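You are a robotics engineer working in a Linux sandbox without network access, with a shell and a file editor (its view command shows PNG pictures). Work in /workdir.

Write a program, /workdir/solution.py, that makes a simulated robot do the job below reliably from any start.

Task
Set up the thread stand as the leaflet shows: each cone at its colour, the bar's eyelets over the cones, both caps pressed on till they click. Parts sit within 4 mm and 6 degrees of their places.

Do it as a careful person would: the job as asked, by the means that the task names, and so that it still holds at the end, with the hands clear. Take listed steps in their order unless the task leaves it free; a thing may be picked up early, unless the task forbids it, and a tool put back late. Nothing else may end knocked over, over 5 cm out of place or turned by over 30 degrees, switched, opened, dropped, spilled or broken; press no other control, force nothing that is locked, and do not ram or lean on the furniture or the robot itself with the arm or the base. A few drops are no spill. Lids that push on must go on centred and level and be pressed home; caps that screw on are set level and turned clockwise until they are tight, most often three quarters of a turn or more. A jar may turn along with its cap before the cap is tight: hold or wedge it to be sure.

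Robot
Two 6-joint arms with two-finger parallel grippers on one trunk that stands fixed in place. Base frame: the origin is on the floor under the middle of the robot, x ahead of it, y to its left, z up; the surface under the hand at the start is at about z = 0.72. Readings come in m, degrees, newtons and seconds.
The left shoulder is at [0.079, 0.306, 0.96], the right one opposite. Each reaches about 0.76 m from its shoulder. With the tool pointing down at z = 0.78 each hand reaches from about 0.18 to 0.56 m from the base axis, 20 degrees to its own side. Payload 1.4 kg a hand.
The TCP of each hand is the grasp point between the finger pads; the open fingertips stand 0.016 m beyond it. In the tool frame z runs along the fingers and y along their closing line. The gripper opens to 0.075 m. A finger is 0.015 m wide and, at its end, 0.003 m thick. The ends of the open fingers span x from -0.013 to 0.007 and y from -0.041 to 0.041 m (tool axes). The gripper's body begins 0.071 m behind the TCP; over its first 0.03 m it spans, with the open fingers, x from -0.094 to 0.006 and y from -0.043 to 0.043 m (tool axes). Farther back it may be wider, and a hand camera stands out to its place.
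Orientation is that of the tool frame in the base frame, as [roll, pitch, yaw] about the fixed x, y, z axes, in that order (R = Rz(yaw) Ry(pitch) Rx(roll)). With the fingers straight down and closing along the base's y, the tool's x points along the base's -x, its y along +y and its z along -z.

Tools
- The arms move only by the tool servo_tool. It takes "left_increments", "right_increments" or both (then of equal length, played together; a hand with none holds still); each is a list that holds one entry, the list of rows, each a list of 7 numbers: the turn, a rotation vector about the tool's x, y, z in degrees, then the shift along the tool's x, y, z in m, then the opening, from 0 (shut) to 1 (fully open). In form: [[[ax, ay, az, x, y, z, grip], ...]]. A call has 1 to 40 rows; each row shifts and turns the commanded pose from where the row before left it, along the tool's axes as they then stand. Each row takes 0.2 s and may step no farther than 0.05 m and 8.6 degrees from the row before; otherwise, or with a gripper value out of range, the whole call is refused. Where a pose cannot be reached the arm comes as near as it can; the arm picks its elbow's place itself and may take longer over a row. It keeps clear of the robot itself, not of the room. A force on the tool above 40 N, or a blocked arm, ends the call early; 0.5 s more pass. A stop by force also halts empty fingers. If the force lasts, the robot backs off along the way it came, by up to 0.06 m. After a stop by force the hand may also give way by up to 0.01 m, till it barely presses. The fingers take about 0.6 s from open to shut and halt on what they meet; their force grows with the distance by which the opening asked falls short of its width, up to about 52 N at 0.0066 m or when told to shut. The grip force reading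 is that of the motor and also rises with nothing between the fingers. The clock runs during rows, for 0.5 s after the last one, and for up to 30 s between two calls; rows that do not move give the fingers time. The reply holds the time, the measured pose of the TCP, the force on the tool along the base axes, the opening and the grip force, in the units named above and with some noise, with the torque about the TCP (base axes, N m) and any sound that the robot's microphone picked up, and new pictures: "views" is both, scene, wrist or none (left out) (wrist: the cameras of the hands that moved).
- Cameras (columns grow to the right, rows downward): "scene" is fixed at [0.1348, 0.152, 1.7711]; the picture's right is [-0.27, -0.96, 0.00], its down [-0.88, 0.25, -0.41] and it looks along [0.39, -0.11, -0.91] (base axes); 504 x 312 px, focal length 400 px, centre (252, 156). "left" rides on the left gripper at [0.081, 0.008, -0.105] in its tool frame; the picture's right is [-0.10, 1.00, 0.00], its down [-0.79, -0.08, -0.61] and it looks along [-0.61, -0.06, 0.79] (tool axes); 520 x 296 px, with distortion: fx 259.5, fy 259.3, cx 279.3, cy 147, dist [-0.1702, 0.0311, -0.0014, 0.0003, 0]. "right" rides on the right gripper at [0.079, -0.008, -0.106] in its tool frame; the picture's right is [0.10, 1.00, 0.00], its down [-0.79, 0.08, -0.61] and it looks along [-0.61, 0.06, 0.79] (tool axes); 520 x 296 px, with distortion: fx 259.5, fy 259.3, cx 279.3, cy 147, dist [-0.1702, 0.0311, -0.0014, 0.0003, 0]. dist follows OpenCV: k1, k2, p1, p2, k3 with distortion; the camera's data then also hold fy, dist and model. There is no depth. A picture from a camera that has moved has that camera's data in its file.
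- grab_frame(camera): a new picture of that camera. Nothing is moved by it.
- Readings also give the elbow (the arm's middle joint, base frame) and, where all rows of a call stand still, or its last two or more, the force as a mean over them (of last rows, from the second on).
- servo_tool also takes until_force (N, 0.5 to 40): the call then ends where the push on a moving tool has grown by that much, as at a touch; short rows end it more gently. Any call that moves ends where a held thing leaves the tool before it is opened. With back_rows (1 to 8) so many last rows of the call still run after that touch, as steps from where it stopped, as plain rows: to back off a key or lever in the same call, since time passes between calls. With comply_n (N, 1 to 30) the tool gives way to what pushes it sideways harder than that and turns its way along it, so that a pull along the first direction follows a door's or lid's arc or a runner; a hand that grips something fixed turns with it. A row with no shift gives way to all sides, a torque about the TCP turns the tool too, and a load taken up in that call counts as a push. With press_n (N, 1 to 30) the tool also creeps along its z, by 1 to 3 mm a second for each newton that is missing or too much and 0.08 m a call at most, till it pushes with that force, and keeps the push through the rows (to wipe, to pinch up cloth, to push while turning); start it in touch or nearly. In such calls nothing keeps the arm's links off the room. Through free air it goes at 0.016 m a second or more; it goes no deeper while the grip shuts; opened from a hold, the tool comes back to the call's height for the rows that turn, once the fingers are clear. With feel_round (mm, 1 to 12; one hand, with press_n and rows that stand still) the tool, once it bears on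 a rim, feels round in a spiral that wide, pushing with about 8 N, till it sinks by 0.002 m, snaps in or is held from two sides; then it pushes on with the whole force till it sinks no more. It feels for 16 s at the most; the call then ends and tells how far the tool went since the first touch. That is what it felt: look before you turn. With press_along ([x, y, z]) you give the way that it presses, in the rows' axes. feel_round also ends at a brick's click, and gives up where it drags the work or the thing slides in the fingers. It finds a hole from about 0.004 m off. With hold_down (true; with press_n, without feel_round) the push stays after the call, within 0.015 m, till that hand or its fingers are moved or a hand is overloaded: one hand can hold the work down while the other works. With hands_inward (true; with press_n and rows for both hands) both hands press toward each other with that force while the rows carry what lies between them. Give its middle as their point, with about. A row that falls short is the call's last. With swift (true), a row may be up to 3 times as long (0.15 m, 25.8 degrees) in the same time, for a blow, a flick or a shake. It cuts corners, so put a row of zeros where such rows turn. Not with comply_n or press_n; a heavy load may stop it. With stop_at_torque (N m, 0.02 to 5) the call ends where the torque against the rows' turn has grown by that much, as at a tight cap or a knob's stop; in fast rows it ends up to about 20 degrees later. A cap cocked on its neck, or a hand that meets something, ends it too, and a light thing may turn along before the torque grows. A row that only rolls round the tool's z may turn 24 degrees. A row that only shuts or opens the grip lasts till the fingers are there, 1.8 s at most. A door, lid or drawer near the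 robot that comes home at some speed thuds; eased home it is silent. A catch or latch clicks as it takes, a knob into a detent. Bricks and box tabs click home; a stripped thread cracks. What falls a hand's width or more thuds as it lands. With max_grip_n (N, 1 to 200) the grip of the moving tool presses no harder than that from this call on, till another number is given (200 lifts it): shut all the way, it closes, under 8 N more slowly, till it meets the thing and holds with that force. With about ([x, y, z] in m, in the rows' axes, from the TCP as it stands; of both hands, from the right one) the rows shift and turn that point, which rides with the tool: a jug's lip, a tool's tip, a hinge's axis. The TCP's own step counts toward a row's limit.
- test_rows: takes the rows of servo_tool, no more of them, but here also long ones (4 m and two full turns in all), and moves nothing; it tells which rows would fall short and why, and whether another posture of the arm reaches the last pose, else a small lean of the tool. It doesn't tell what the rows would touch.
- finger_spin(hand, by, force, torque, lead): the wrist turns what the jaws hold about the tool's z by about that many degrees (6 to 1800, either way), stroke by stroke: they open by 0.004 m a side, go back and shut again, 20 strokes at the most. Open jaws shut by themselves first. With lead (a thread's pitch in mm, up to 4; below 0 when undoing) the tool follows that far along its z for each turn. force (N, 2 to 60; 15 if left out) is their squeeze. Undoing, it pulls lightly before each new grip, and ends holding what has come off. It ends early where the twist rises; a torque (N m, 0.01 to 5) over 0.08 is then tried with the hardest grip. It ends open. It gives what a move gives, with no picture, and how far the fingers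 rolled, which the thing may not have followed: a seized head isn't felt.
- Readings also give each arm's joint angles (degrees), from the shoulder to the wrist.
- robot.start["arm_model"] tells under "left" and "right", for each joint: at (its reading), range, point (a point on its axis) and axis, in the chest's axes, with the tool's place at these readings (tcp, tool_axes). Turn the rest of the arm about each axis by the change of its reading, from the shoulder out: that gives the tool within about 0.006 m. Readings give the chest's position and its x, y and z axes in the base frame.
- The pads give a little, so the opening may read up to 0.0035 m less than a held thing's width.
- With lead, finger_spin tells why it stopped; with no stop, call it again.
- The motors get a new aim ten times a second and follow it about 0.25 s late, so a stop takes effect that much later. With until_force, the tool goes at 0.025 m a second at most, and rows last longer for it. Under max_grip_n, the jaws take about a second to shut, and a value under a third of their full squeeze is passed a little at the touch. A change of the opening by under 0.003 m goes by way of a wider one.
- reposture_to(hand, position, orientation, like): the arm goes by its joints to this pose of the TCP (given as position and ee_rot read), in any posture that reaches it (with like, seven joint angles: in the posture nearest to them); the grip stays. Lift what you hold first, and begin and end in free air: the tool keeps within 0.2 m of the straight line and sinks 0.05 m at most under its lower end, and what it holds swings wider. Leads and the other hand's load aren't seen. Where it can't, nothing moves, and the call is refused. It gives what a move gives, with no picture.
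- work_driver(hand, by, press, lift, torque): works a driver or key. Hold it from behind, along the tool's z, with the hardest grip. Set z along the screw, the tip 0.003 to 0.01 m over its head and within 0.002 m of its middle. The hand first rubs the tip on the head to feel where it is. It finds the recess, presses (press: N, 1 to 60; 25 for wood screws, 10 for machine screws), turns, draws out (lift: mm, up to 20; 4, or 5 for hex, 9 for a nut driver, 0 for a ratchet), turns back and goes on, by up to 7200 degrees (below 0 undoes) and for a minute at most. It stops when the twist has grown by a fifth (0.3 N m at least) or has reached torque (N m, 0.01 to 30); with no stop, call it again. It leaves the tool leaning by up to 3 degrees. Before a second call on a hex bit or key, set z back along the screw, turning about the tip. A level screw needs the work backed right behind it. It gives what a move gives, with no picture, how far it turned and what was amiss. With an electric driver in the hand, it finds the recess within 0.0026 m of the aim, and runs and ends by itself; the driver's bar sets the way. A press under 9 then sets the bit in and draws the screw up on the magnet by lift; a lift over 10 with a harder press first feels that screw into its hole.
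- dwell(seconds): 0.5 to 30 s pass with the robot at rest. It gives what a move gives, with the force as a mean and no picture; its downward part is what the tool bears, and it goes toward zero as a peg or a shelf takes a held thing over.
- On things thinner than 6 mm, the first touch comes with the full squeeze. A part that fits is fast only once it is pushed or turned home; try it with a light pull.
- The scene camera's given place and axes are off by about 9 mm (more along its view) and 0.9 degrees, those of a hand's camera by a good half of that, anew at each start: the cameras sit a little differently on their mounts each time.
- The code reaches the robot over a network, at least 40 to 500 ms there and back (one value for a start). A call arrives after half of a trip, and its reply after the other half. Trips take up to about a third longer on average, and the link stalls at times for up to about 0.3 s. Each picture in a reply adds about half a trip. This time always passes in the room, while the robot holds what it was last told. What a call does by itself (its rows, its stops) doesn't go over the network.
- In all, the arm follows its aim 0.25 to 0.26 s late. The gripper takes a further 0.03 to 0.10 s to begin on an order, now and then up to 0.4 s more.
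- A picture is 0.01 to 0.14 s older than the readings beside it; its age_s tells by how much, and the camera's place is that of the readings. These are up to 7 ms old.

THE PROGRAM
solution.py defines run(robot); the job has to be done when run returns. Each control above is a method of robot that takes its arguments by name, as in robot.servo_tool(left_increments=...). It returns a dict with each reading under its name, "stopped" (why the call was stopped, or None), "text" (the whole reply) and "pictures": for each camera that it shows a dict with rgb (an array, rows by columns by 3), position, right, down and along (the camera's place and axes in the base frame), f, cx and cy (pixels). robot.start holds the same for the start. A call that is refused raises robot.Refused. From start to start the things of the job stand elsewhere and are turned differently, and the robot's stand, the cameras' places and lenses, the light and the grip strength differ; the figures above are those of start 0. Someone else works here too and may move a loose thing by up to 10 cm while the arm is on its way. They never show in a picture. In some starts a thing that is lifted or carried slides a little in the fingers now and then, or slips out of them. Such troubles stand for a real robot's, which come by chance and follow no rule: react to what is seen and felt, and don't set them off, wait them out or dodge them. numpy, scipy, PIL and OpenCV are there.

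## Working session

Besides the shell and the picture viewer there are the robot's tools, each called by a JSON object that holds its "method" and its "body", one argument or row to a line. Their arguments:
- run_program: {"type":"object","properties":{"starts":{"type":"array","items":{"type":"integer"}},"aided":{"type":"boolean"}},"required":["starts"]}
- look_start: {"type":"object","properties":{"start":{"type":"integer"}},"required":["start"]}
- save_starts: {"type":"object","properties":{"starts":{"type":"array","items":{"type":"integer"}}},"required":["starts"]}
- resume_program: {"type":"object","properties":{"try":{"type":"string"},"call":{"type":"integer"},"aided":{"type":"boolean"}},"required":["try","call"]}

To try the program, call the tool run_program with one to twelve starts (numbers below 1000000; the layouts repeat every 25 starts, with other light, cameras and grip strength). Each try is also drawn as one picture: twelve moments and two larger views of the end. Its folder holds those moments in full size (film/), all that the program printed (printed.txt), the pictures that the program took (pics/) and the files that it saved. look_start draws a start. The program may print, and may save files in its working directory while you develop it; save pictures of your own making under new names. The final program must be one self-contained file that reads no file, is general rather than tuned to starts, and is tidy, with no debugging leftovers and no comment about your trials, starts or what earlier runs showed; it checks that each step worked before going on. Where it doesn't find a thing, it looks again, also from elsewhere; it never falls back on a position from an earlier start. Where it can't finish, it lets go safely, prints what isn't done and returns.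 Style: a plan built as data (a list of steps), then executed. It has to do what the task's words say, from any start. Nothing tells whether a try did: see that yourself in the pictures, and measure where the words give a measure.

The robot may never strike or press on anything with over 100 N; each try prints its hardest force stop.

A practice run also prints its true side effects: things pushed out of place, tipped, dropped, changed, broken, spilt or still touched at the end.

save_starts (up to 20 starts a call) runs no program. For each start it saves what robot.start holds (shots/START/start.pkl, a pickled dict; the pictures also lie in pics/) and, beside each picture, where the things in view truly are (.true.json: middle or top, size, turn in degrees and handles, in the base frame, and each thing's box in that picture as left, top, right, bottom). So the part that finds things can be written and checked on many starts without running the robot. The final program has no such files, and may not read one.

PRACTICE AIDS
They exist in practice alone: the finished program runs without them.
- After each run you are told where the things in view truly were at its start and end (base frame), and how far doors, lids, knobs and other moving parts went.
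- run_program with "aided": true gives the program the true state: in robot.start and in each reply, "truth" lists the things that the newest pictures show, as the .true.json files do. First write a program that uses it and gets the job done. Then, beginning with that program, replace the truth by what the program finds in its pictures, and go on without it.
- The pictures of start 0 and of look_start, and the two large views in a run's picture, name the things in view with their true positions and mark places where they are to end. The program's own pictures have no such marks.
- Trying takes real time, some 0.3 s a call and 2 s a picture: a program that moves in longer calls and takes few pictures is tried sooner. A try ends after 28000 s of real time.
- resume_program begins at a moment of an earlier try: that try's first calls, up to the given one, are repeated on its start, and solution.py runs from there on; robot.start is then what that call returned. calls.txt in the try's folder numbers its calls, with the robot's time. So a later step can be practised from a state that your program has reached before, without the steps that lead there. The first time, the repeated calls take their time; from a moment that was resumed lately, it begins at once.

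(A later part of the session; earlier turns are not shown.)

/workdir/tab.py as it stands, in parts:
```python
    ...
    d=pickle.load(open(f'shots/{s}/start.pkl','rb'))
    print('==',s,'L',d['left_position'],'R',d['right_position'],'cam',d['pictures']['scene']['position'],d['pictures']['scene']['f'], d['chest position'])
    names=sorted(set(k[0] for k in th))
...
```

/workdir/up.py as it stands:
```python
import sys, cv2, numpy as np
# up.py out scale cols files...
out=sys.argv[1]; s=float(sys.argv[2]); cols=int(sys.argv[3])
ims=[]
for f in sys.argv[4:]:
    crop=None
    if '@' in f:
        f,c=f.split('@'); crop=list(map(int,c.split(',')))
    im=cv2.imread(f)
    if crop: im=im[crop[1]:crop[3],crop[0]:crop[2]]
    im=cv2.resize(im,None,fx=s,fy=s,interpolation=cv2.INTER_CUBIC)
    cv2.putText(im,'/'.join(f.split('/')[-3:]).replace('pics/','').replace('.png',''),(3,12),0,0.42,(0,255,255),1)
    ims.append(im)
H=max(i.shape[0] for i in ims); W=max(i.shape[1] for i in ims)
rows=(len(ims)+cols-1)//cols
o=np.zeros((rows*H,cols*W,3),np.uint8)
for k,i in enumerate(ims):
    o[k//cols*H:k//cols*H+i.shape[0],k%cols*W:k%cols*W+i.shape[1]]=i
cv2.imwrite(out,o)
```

```bash
cd /workdir; cat shots/2/pics/000_right.true.json | python3 -m json.tool | grep name | sort | uniq -c; python3 up.py v/a.png 5 1 shots/2/pics/000_scene.png@80,0,440,250; python3 up.py v/b.png 1 3 shots/{13,14,15,16,17,18,19,20,21,22,23,24}/pics/000_scene.png
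```

```text
      4             "name": "cone holder",
      4             "name": "cone pad",
      1             "name": "guide bar",
      1             "name": "mast cap",
      2             "name": "mast",
      4             "name": "thread cone",
```

View /workdir/v/b.png

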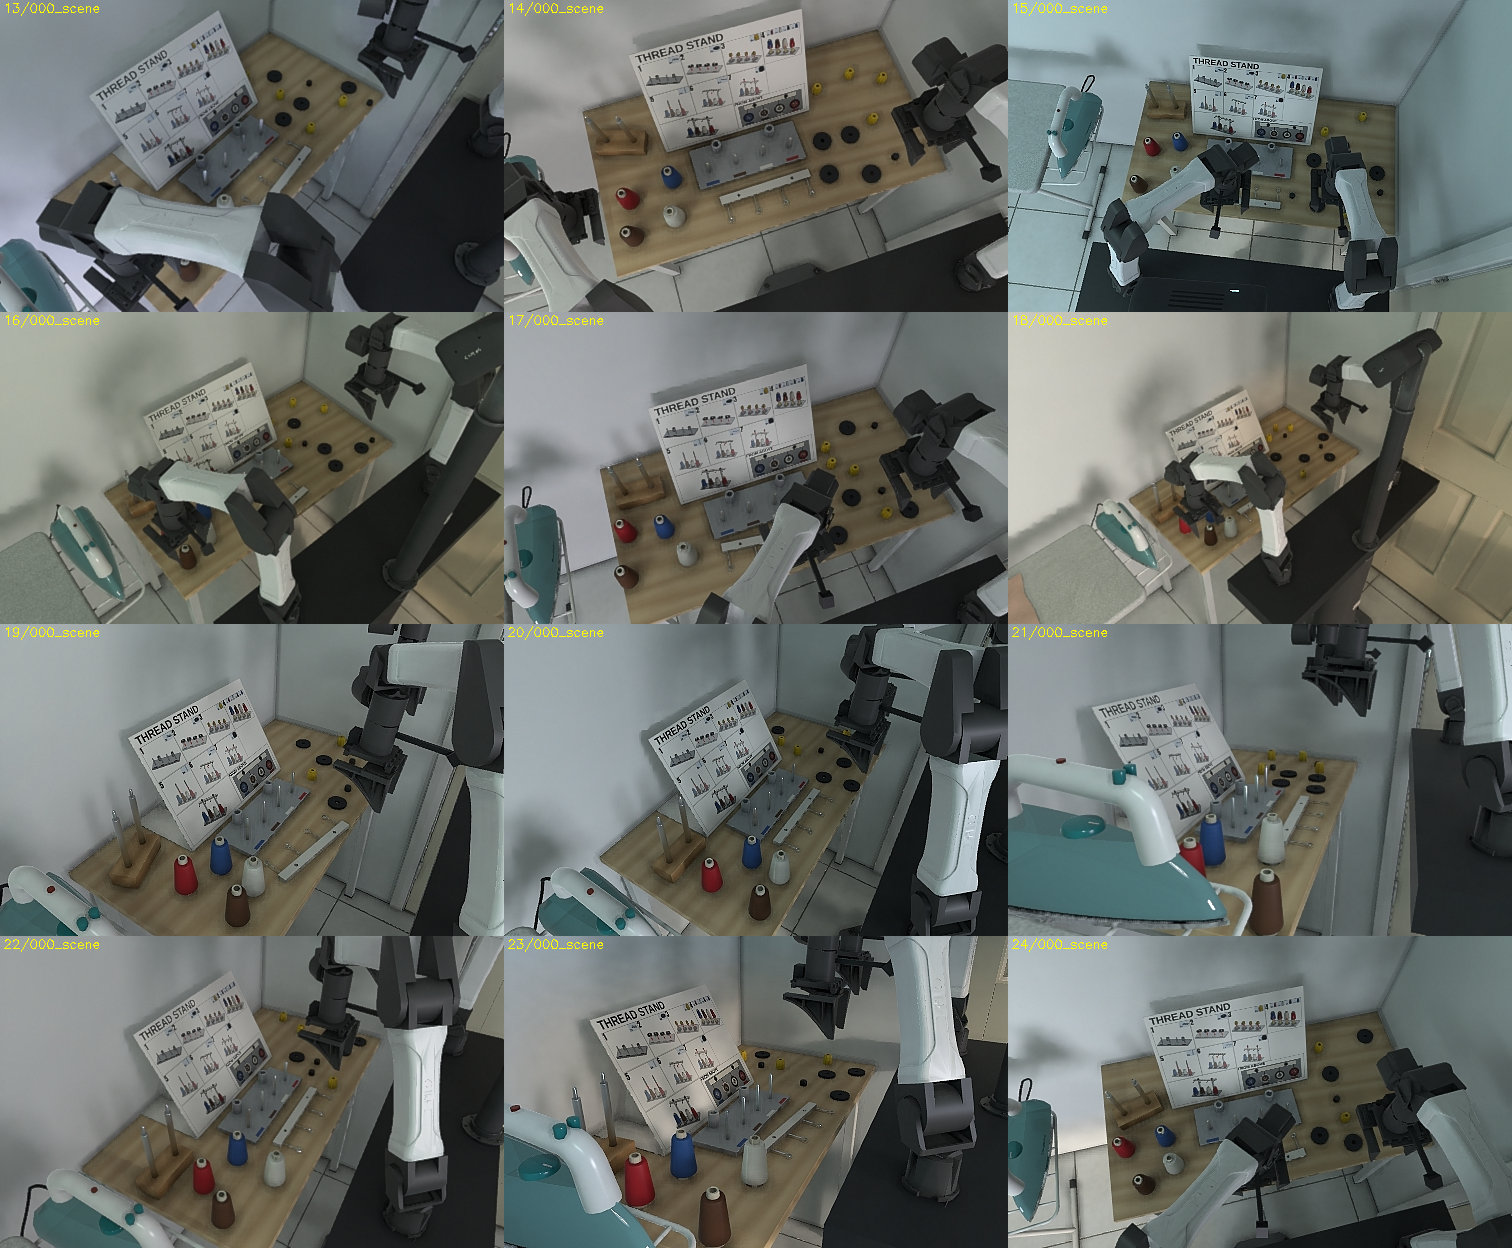

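```bash
cd /workdir; python3 up.py v/a.png 1.5 2 shots/{0,2,10}/pics/000_{left,right}.png; python3 up.py v/b.png 6 1 shots/10/pics/000_scene.png@80,0,300,180
```

```text
(no output)
```

View /workdir/v/a.png

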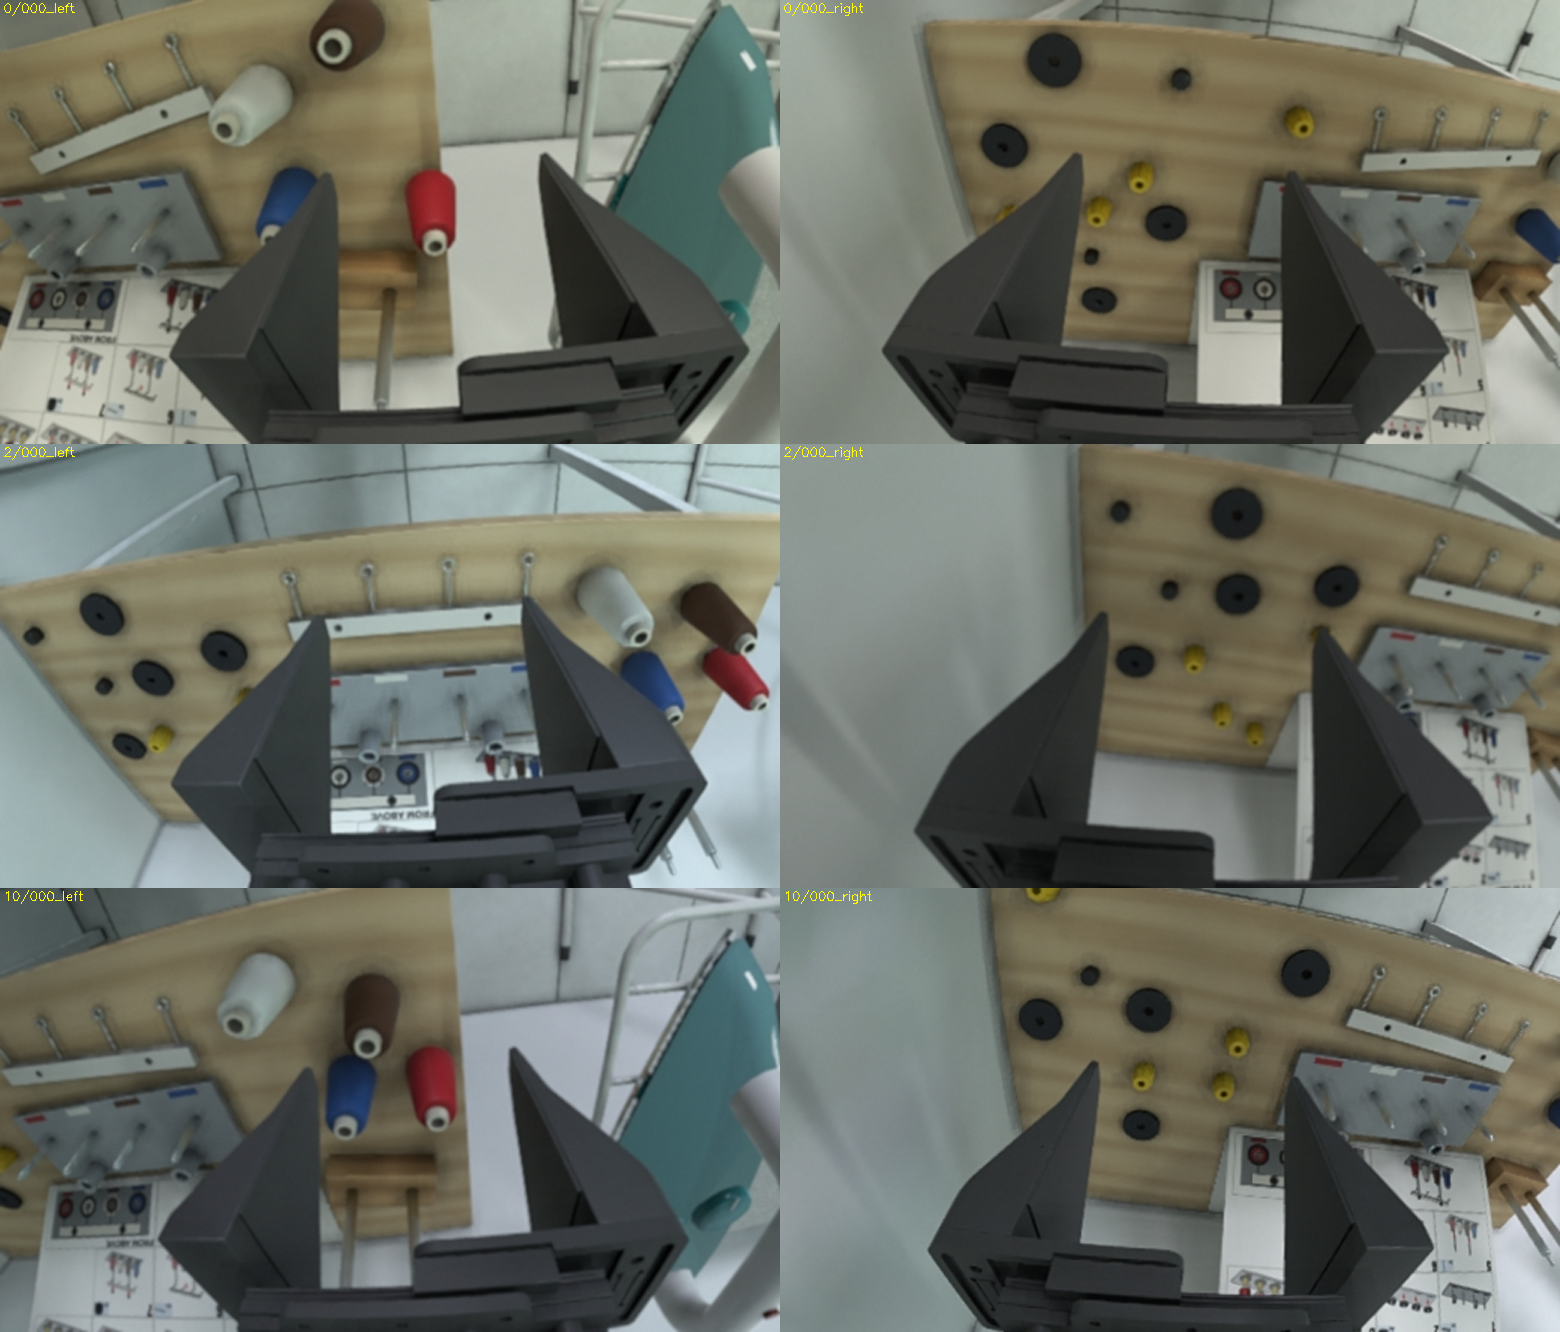

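View /workdir/v/b.png

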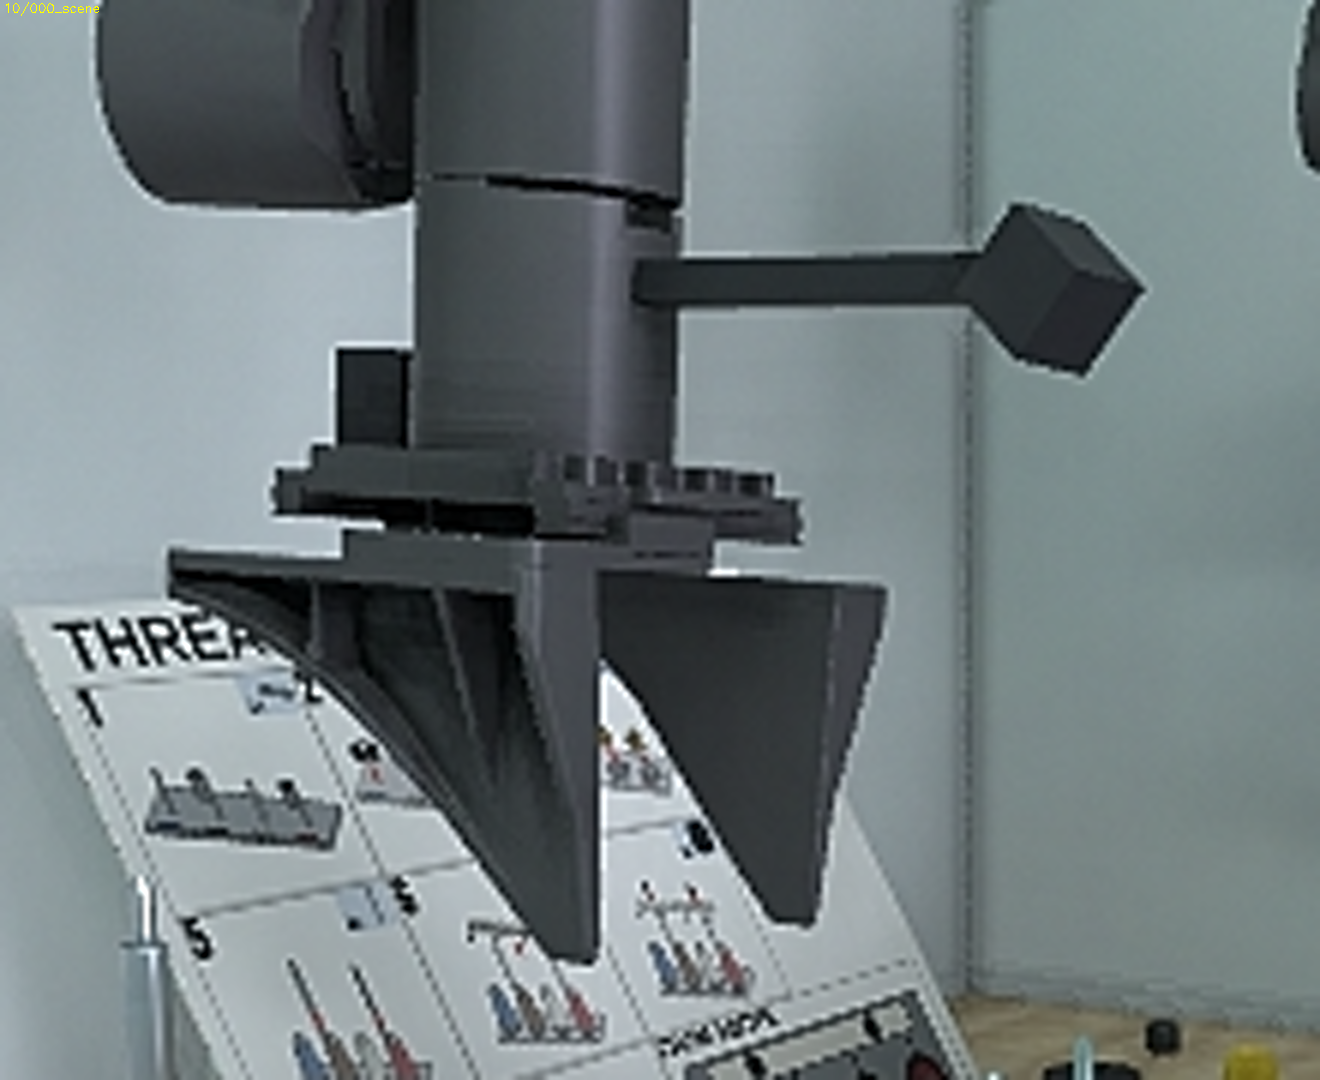

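```bash
cd /workdir; cat > kin.py <<'E'
import numpy as np, pickle
from scipy.spatial.transform import Rotation as Rot
ACT=[0,1,3,4,5,6]
def rv(v): return Rot.from_rotvec(v).as_matrix()
def lg(R): return Rot.from_matrix(R).as_rotvec()
def ori(psi,th,roll=0):
    return rv([0,0,np.radians(psi)])@rv([0,-np.radians(th),0])@rv([np.radians(roll),0,0])@np.diag([-1.,1,-1])
class Kin:
    def __init__(s,start,hand):
        m=start['arm_model'][hand]; s.hand=hand
        s.q0=np.radians(m['at'])[ACT]; s.rng=np.radians(m['range'])[ACT]
        s.pt=np.array(m['point'])[ACT]+start['chest position']; s.ax=np.array(m['axis'])[ACT]
        s.ax/=np.linalg.norm(s.ax,axis=1)[:,None]
        s.p0=np.array(m['tcp'])+start['chest position']; s.R0=Rot.from_matrix(np.array(m['tool_axes']).T).as_matrix()
    def fk(s,q,full=False):
        R=np.eye(3); t=np.zeros(3); A=[];P=[]
        for i in range(6):
            A.append(R@s.ax[i]); P.append(R@s.pt[i]+t)
            Ri=rv(s.ax[i]*(q[i]-s.q0[i])); t=t+R@(s.pt[i]-Ri@s.pt[i]); R=R@Ri
        p=R@s.p0+t
        if full: return p,R@s.R0,np.array(A),np.array(P)
        return p,R@s.R0
    def ik(s,p,R,q=None):
        q=(s.q0 if q is None else q).copy()
        for _ in range(60):
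            pp,RR,A,P=s.fk(q,True)
            e=np.r_[p-pp,0.2*lg(R@RR.T)]
            if np.abs(e).max()<1e-5: break
            J=np.r_[np.cross(A,pp-P).T,0.2*A.T]
            dq=np.linalg.solve(J.T@J+1e-5*np.eye(6),J.T@e); dq*=min(1,0.4/np.abs(dq).max())
            q=np.clip(q+dq,s.rng[:,0],s.rng[:,1])
        return q,np.abs(e).max()
    def az(s,p): return np.degrees(np.arctan2(p[1]-s.pt[0][1],p[0]-s.pt[0][0]))
def pose(r,h): return np.array(r[h+'_position']),Rot.from_euler('xyz',r[h+'_ee_rot'],degrees=True).as_matrix()
def joints(r,h): return np.radians(r[h+'_joint angles'])[ACT]
class Log:
    def __init__(s,robot): s.r=robot; s.start=robot.start; s.Refused=robot.Refused; s.log=[('start',{},robot.start)]
    def __getattr__(s,n):
        f=getattr(s.r,n)
        def g(**k):
            r=f(**k); s.log.append((n,k,r)); return r
        return g
    def save(s,f='log.pkl'): pickle.dump(s.log,open(f,'wb'))
class Arm:
    def __init__(s,robot,h):
        s.r=robot; s.h=h; s.k=Kin(robot.start,h); s.p,s.R=pose(robot.start,h); s.g=1.; s.last=robot.start
    def go(s,p,R=None,g=None,step=0.03,hold=0,**kw):
        p=np.array(p,float); R=s.R if R is None else R; g=s.g if g is None else g
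        w=lg(s.R.T@R); n=int(max(1,np.ceil(np.linalg.norm(p-s.p)/step),np.ceil(np.degrees(np.linalg.norm(w))/7)))
        rows=[];Rc=s.R
        for i in range(n):
            rows.append([*np.degrees(w/n),*(Rc.T@(p-s.p)/n),g]); Rc=Rc@rv(w/n)
        rows+=[[0,0,0,0,0,0,g]]*hold
        r=s.r.servo_tool(**{s.h+'_increments':[[[float(x) for x in a] for a in rows]]},**kw)
        s.p,s.R,s.g=p,R,g; s.last=r
        pm,Rm=pose(r,s.h)
        r['cmd']=(p,R)
        print(s.h,'t',r['time'],'cmd',p.round(4),'err',(1000*(pm-p)).round(1),np.degrees(lg(Rm@R.T)).round(1),'F',r[s.h+'_wrist_force'],'q',r[s.h+'_joint angles'],r['stopped'])
        return r
E
cat > solution.py <<'E'
import sys,os
sys.path.insert(0,'/workdir')
from kin import *
def run(robot):
    print(os.getcwd())
    robot=Log(robot)
    a=Arm(robot,'right'); b=Arm(robot,'left')
    try:
        r=a.go(a.p,hold=3); print(r['text']); r=a.go(a.p,hold=3)
        for p,th in [((0.42,-0.2,0.88),0),((0.42,-0.2,0.80),0),((0.45,-0.2,0.78),20),((0.45,-0.05,0.88),20),((0.47,0.0,0.86),20),((0.5,0.0,0.84),30),((0.5,0.05,0.84),30),((0.5,0.05,0.84),45),((0.48,0.1,0.86),30),((0.42,0.05,0.84),20),((0.36,0.05,0.80),0),((0.45,0.0,0.92),45),((0.55,0.0,0.95),55),((0.36,-0.25,0.95),0)]:
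            r=a.go(p,ori(a.k.az(p),th),views='wrist')
        print(r['text'])
        for p,th in [((0.42,0.32,0.92),0),((0.45,0.3,0.88),20),((0.52,0.35,0.92),45),((0.58,0.37,0.92),55),((0.45,0.1,0.92),20),((0.47,0.05,0.86),20),((0.5,0.05,0.84),40)]:
            r=b.go(p,ori(b.k.az(p),th),views='wrist')
    finally:
        robot.save()
E
```

```text
(no output)
```

{"method": "run_program", "body": {
  "starts": [14],
  "aided": true
}}

```text
start 14: the program ran to its end; ended at 34 s after 23 calls; force stops 0; side effects: none; picture: runs/004_start14/film.png
truly, at the start (base frame, m): cone pad middle [0.402, -0.125, 0.724], turned 168.0 degrees; cone holder middle [0.627, -0.376, 0.735], turned -96.0 degrees; thread cone middle [0.515, 0.282, 0.767], turned -40.0 degrees; cone pad middle [0.367, -0.235, 0.724], turned -33.0 degrees; cone holder middle [0.652, -0.182, 0.735], turned -42.0 degrees; thread cone middle [0.398, 0.414, 0.767], turned 80.0 degrees; cone pad middle [0.498, -0.141, 0.724], turned -74.0 degrees; cone holder middle [0.669, -0.29, 0.735], turned 39.0 degrees; thread cone middle [0.414, 0.302, 0.767], turned 35.0 degrees; cone pad middle [0.492, -0.223, 0.724], turned 21.0 degrees; cone holder middle [0.515, -0.299, 0.735], turned 18.0 degrees; thread cone middle [0.494, 0.403, 0.767], turned 62.0 degrees; mast middle [0.668, 0.422, 0.817], turned -18.0 degrees; mast middle [0.646, 0.353, 0.817], turned -18.0 degrees; guide bar middle [0.395, 0.052, 0.726], turned -90.0 degrees; mast cap middle [0.397, -0.393, 0.728], turned -73.0 degrees
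truly, at the end (base frame, m): cone pad middle [0.402, -0.125, 0.724], turned 168.0 degrees; cone holder middle [0.627, -0.376, 0.735], turned -96.0 degrees; thread cone middle [0.515, 0.282, 0.767], turned -40.0 degrees; cone pad middle [0.367, -0.235, 0.724], turned -33.0 degrees; cone holder middle [0.652, -0.182, 0.735], turned -42.0 degrees; thread cone middle [0.398, 0.414, 0.767], turned 80.0 degrees; cone pad middle [0.498, -0.141, 0.724], turned -74.0 degrees; cone holder middle [0.669, -0.29, 0.735], turned 39.0 degrees; thread cone middle [0.414, 0.302, 0.767], turned 35.0 degrees; cone pad middle [0.492, -0.223, 0.724], turned 21.0 degrees; cone holder middle [0.515, -0.299, 0.735], turned 18.0 degrees; thread cone middle [0.494, 0.403, 0.767], turned 62.0 degrees; mast middle [0.668, 0.422, 0.817], turned -18.0 degrees; mast middle [0.646, 0.353, 0.817], turned -18.0 degrees; guide bar middle [0.395, 0.052, 0.726], turned -90.0 degrees; mast cap middle [0.397, -0.393, 0.728], turned -73.0 degrees
 -12.8, -0.9] q [43.4, 58.2, 0.0, 47.1, 43.9, 89.7, 0.3] None
right t 16.0 cmd [0.42 0.05 0.84] err [-0.4 -2.4 -8.9] [-0.4  0.8 -0.4] F [8.0, 5.8, -1.5] q [44.0, 48.8, 0.0, 69.1, 43.1, 89.8, 0.2] None
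right t 17.2 cmd [0.36 0.05 0.8 ] err [1.7 0.1 3.3] [ 0.9 -0.2 -0.3] F [-8.8, -12.3, 0.5] q [49.1, 62.3, 0.0, 50.3, 66.6, 89.6, 0.0] None
right t 19.2 cmd [0.45 0.   0.92] err [ 0.4 -1.7 -4.9] [-0.7  0.8 -0.2] F [6.8, 5.2, 0.4] q [37.4, 22.0, 0.0, 101.8, 12.1, 90.1, 0.0] None
right t 20.7 cmd [0.55 0.   0.95] err [-3.8 -0.1  3.7] [-0.2  0.   0.2] F [-9.4, -5.5, -0.9] q [31.7, 30.7, 0.0, 86.6, 7.8, 90.2, 0.0] None
right t 23.5 cmd [ 0.36 -0.25  0.95] err [ 3.1  4.4 -5.9] [ 0.4 -0.  -0.1] F [3.2, 1.9, 0.9] q [9.9, 17.8, 0.0, 92.1, 70.0, 89.6, 0.5] None
time: 23.5
left_position: [0.3633, 0.4683, 0.9511]
left_ee_rot: [179.4, 0.7, -179.8]
left_wrist_force: [-0.3, -0.6, 0.1]
left_ft_torque: [-0.03, 0.0, 0.0]
left_opening: 0.0748
left_gripper_force: 0.0
left_joint angles: [-25.8, 24.6, 0.0, 81.0, 73.5, 90.3, -25.6]
left_elbow: [0.1785, 0.3575, 1.2008]
right_position: [0.3631, -0.2456, 0.9441]
right_ee_rot: [179.6, 0.1, -170.6]
right_wrist_force: [3.2, 1.9, 0.9]
right_ft_torque: [-0.03, -0.04, -0.09]
right_opening: 0.075
right_gripper_force: 0.2
right_joint angles: [9.9, 17.8, 0.0, 92.1, 70.0, 89.6, 0.5]
right_elbow: [0.159, -0.2859, 1.2119]
right joints allow a turn about the tool's z of: [120.0, -120.0]
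chest position: [0.0001, -0.0, 0.9602]
chest axes: [[1.0, 0.0, 0.0], [0.0, 1.0, 0.0], [0.0, 0.0, 1.0]]
left t 25.3 cmd [0.42 0.32 0.92] err [-5.5  1.9  1.9] [-0.1  0.1 -0.3] F [-10.4, -0.6, -2.5] q [-3.5, 29.2, 0.0, 81.0, 69.9, 89.9, -0.6] None
left t 26.5 cmd [0.45 0.3  0.88] err [-1.2  1.4 -3.9] [-0.1  0.9  0.1] F [7.4, 0.2, 0.4] q [-0.2, 21.2, 0.0, 103.1, 36.5, 89.8, -0.2] None
left t 27.9 cmd [0.52 0.35 0.92] err [-1.2 -1.9 -5.7] [-0.1  1.2 -0.3] F [-1.3, -0.7, -1.0] q [-6.0, 16.1, 0.0, 109.8, 10.3, 89.9, -0.1] None
left t 29.1 cmd [0.58 0.37 0.92] err [-5.3 -1.9 -0.5] [-0.1  0.4 -0.3] F [-5.5, -1.8, 1.5] q [-7.6, 22.6, 0.0, 106.8, -4.0, 89.9, -0.1] None
left t 31.9 cmd [0.45 0.1  0.92] err [-1.   5.6  3.1] [ 0.5 -1.1  0.2] F [-8.3, 5.6, -2.2] q [26.9, 27.3, 0.0, 83.7, 48.4, 90.8, -0.4] None
left t 33.1 cmd [0.47 0.05 0.86] err [-3.4  6.   3.6] [0.6 0.  0.2] F [-9.0, 5.5, -0.8] q [31.1, 39.9, 0.0, 77.2, 43.2, 90.4, -0.2] None
left t 34.3 cmd [0.5  0.05 0.84] err [-1.4 -2.7 -6.3] [ 0.4  0.6 -0.3] F [7.8, -6.4, -1.7] q [30.0, 35.0, 0.0, 99.5, 6.2, 90.1, 0.0] None
```

```bash
cd /workdir; ls runs/004_start14 runs/004_start14/pics | head -30; head -5 runs/004_start14/printed.txt; grep "^right t" runs/004_start14/printed.txt | head -12; python3 up.py v/a.png 1.5 2 runs/004_start14/pics/00{2,3,5,7,8,9}_right.png
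```

```text
runs/004_start14:
calls.txt
film
film.png
log.pkl
pics
printed.txt
solution.py

runs/004_start14/pics:
000_left.json
000_left.png
000_right.json
000_right.png
000_scene.json
000_scene.png
003_right.json
003_right.png
004_right.json
004_right.png
006_right.json
006_right.png
007_right.json
007_right.png
008_right.json
008_right.png
009_right.json
009_right.png
011_right.json
011_right.png
/workdir/runs/004_start14
right t 1.4 cmd [ 0.3087 -0.2457  1.031 ] err [ 0.1 -0.1  0. ] [0. 0. 0.] F [0.4, 0.1, -0.2] q [10.1, 6.0, 0.0, 86.5, 86.8, 89.3, 10.0] None
time: 1.4
left_position: [0.3632, 0.4685, 0.9511]
left_ee_rot: [179.4, 0.7, -179.8]
right t 1.4 cmd [ 0.3087 -0.2457  1.031 ] err [ 0.1 -0.1  0. ] [0. 0. 0.] F [0.4, 0.1, -0.2] q [10.1, 6.0, 0.0, 86.5, 86.8, 89.3, 10.0] None
right t 2.7 cmd [ 0.3087 -0.2457  1.031 ] err [ 0.1 -0.1  0. ] [0. 0. 0.] F [-0.4, 0.0, 1.3] q [10.1, 6.0, 0.0, 86.5, 86.8, 89.3, 10.0] None
right t 4.7 cmd [ 0.42 -0.2   0.88] err [-4.2 -1.4  3.2] [ 0.3  0.2 -0.8] F [-5.7, -1.1, 0.7] q [15.3, 34.0, 0.0, 82.5, 63.7, 89.7, 0.5] None
right t 5.9 cmd [ 0.42 -0.2   0.8 ] err [3.4 2.4 7.3] [ 0.6 -0.9 -0.7] F [-4.0, -2.5, 3.0] q [15.5, 40.5, 0.0, 89.7, 48.8, 89.6, 0.7] None
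right t 7.1 cmd [ 0.45 -0.2   0.78] err [-2.1  3.1 -4.6] [0.2 0.9 0. ] F [8.8, 2.6, -4.1] q [14.7, 34.5, 0.0, 108.8, 17.5, 89.8, 0.4] None
right t 9.2 cmd [ 0.45 -0.05  0.88] err [ 1.2 -1.4  1.9] [ 0.7 -0.3 -0.6] F [-9.5, -6.3, -1.8] q [32.2, 35.5, 0.0, 80.3, 43.6, 89.6, 0.3] None
right t 10.2 cmd [0.47 0.   0.86] err [2.4 0.4 5.4] [ 0.8 -0.6 -0.5] F [-10.1, -8.4, -1.4] q [36.0, 47.6, 0.0, 63.6, 47.8, 89.8, 0.4] None
right t 11.2 cmd [0.5  0.   0.84] err [ -3.3   0.6 -13.6] [-0.7  1.7 -0.2] F [6.0, 5.1, -0.4] q [34.5, 47.8, 0.0, 74.0, 30.0, 89.9, 0.5] None
right t 12.4 cmd [0.5  0.05 0.84] err [3.1 0.4 8.9] [ 1.  -0.9 -0.6] F [-10.9, -8.1, 0.6] q [38.3, 52.4, 0.0, 61.3, 34.9, 89.9, 0.4] None
right t 13.6 cmd [0.5  0.05 0.84] err [ 0.7 -1.1 -5.9] [-0.5  1.  -0.6] F [7.6, 5.3, -1.4] q [38.4, 43.6, 0.0, 86.9, 5.7, 90.1, 0.5] None
right t 14.8 cmd [0.48 0.1  0.86] err [ 2.2 -0.1  2.7] [ 0.7 -0.3 -0.4] F [-11.5, -12.8, -0.9] q [43.4, 58.2, 0.0, 47.1, 43.9, 89.7, 0.3] None
right t 16.0 cmd [0.42 0.05 0.84] err [-0.4 -2.4 -8.9] [-0.4  0.8 -0.4] F [8.0, 5.8, -1.5] q [44.0, 48.8, 0.0, 69.1, 43.1, 89.8, 0.2] None[ WARN:0@0.008] global loadsave.cpp:275 findDecoder imread_('runs/004_start14/pics/002_right.png'): can't open/read file: check file path/integrity
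Traceback (most recent call last):
  File "/workdir/up.py", line 11, in <module>
    im=cv2.resize(im,None,fx=s,fy=s,interpolation=cv2.INTER_CUBIC)
cv2.error: OpenCV(4.12.0) /io/opencv/modules/imgproc/src/resize.cpp:4208: error: (-215:Assertion failed) !ssize.empty() in function 'resize'
```

View /workdir/v/a.png

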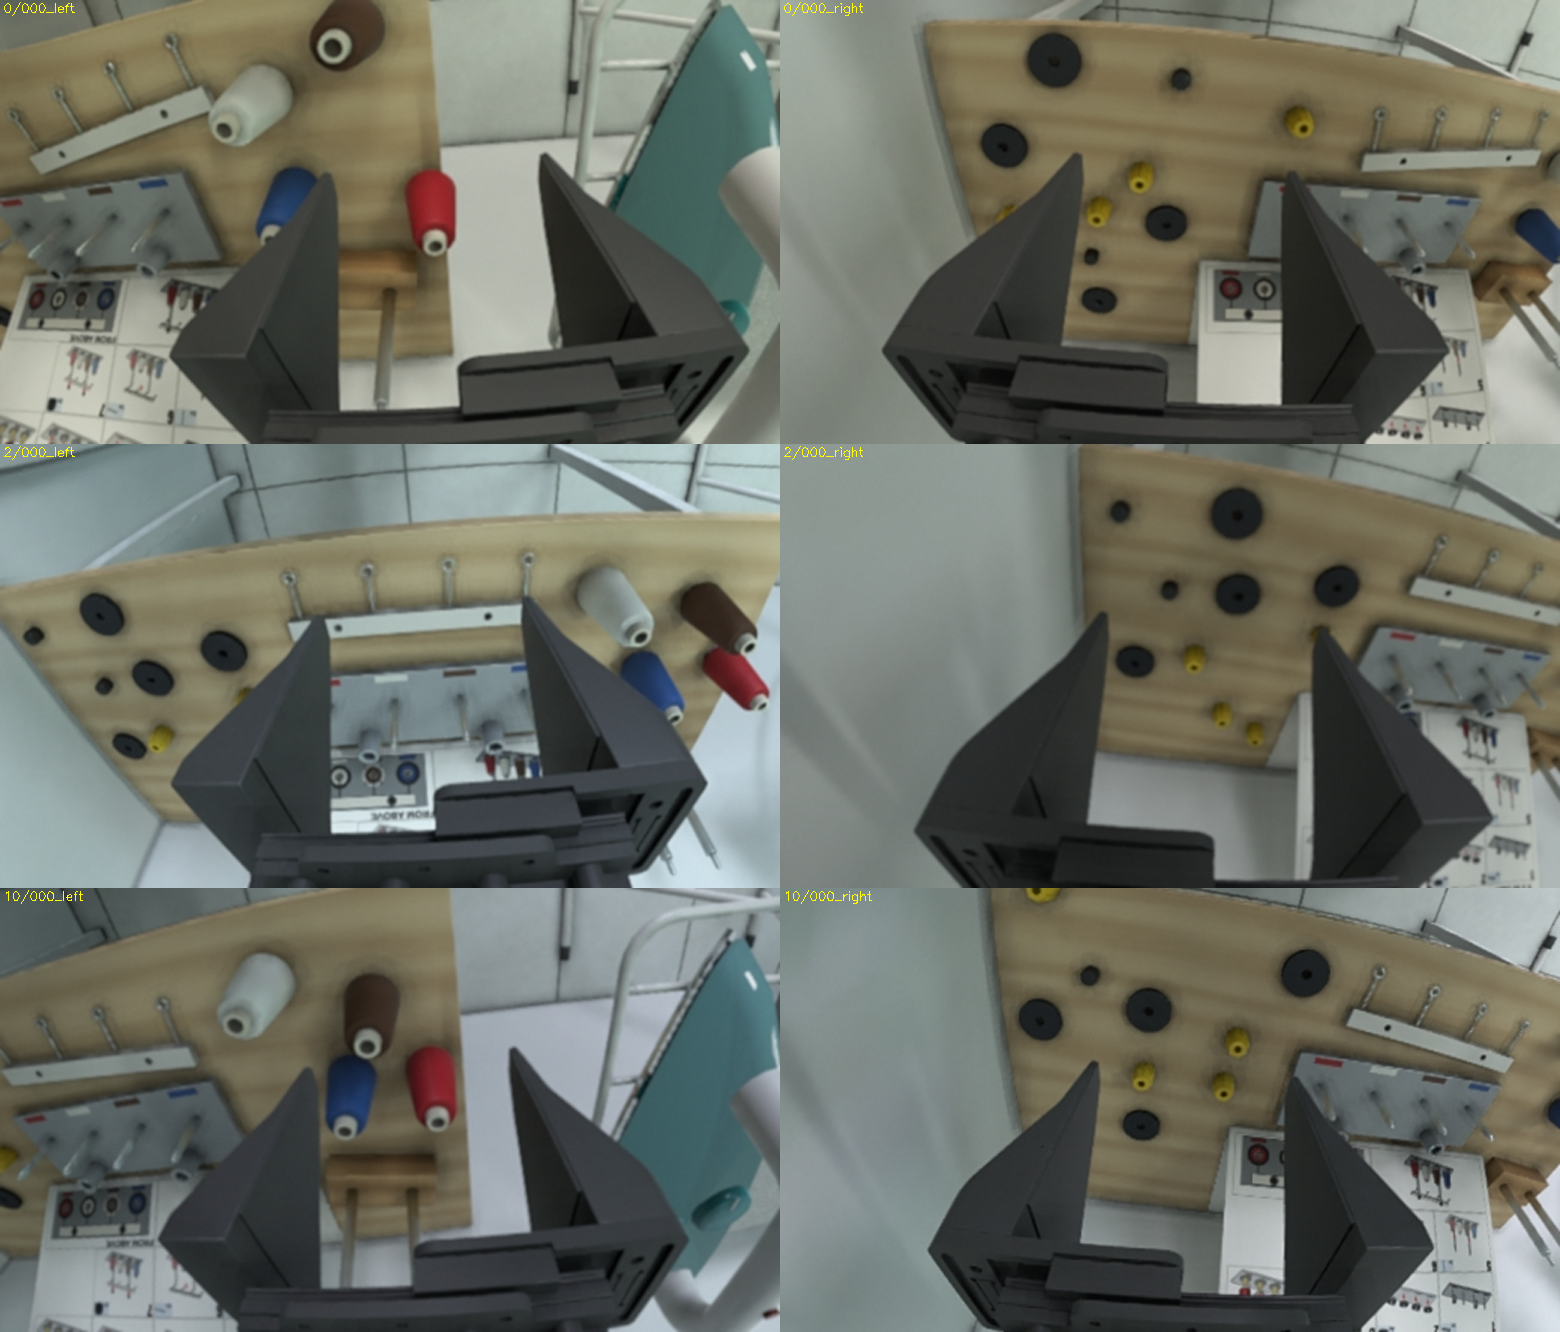

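```bash
cd /workdir; cat > lv.py <<'E'
import sys, cv2, numpy as np, pickle
# lv.py run scale cols idx[:cam][@x0,y0,x1,y1] ... (crop in raw pixel coords; hand pictures shown turned upright)
def sheet(ims,cols,out='v/a.png'):
    H=max(i.shape[0] for i in ims); W=max(i.shape[1] for i in ims)
    o=np.zeros(((len(ims)+cols-1)//cols*H,cols*W,3),np.uint8)
    for k,i in enumerate(ims): o[k//cols*H:k//cols*H+i.shape[0],k%cols*W:k%cols*W+i.shape[1]]=i
    cv2.imwrite(out,o)
if __name__=='__main__':
    import glob
    L=pickle.load(open(glob.glob(f'runs/{sys.argv[1]}*/log.pkl')[0],'rb')); s=float(sys.argv[2]); ims=[]
    for a in sys.argv[4:]:
        crop=None
        if '@' in a: a,c=a.split('@'); crop=list(map(int,c.split(',')))
        i,*cam=a.split(':')
        for c,p in L[int(i)][2].get('pictures',{}).items():
            if cam and c!=cam[0]: continue
            im=p['rgb'][...,::-1]
            if crop: im=im[crop[1]:crop[3],crop[0]:crop[2]]
            if c!='scene': im=im[::-1,::-1]
            im=cv2.resize(im,None,fx=s,fy=s,interpolation=cv2.INTER_CUBIC)
            cv2.putText(im,f'{i} {c}',(3,14),0,0.5,(0,255,255),1); ims.append(im)
    sheet(ims,int(sys.argv[3]))
E
python3 lv.py 004 1.6 2 4 5 7 8 9 10 11 12
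```

```text
(no output)
```

View /workdir/v/a.png

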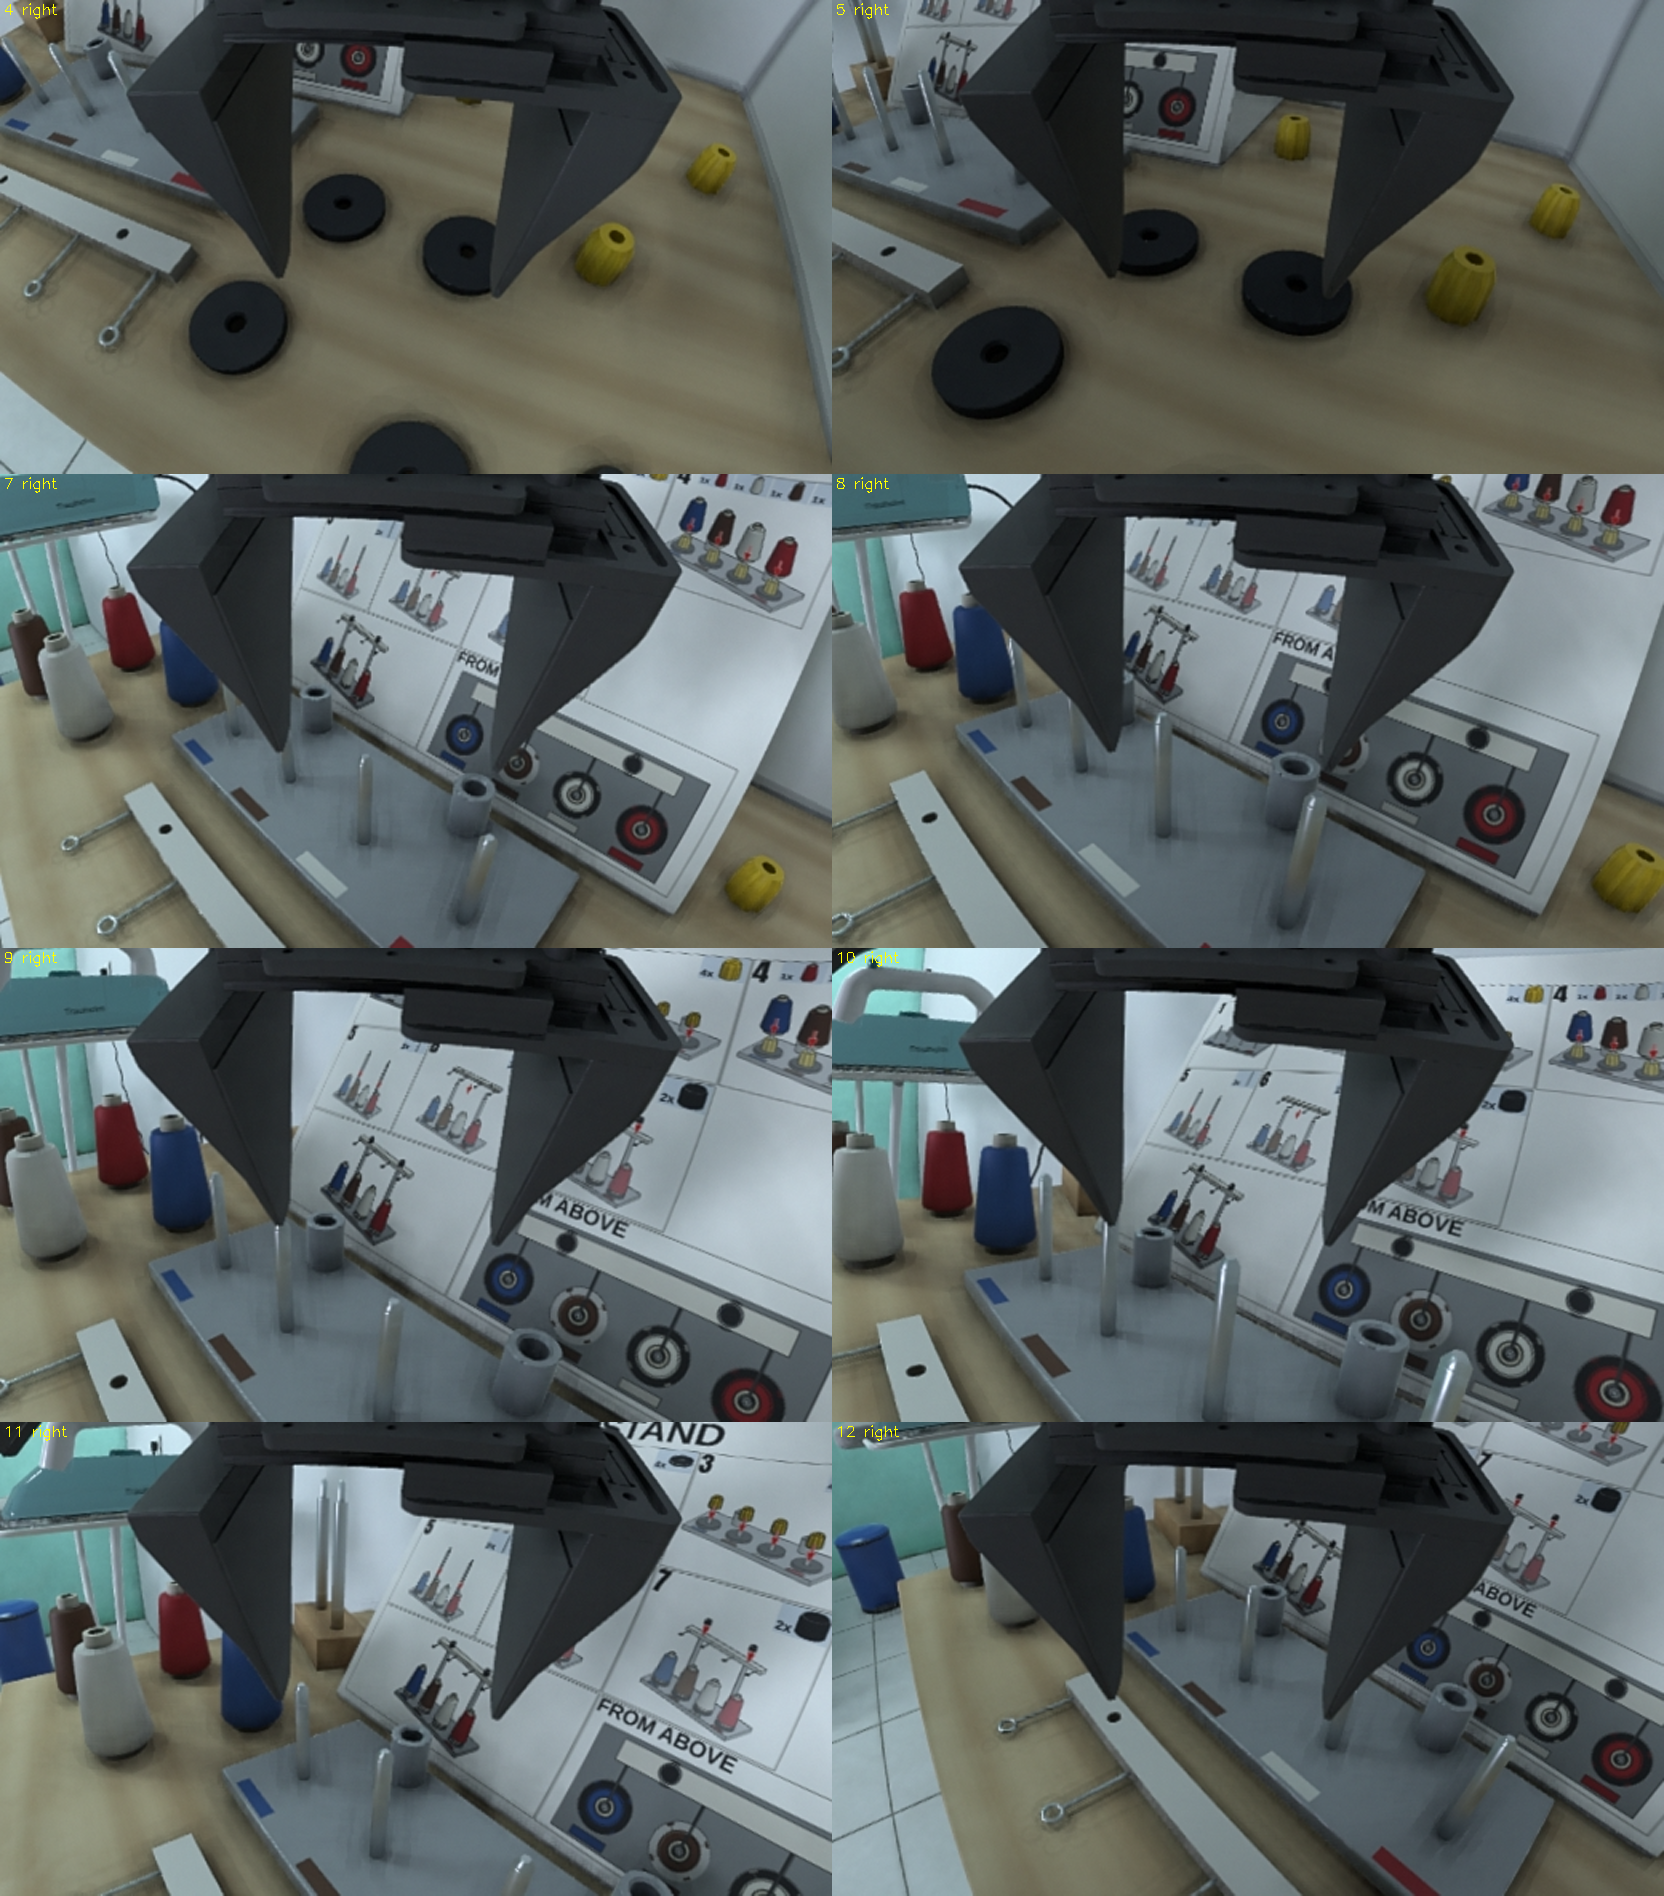

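```bash
cd /workdir; python3 lv.py 004 1.6 2 13 14 17 18 19 20 21 22
```

```text
(no output)
```

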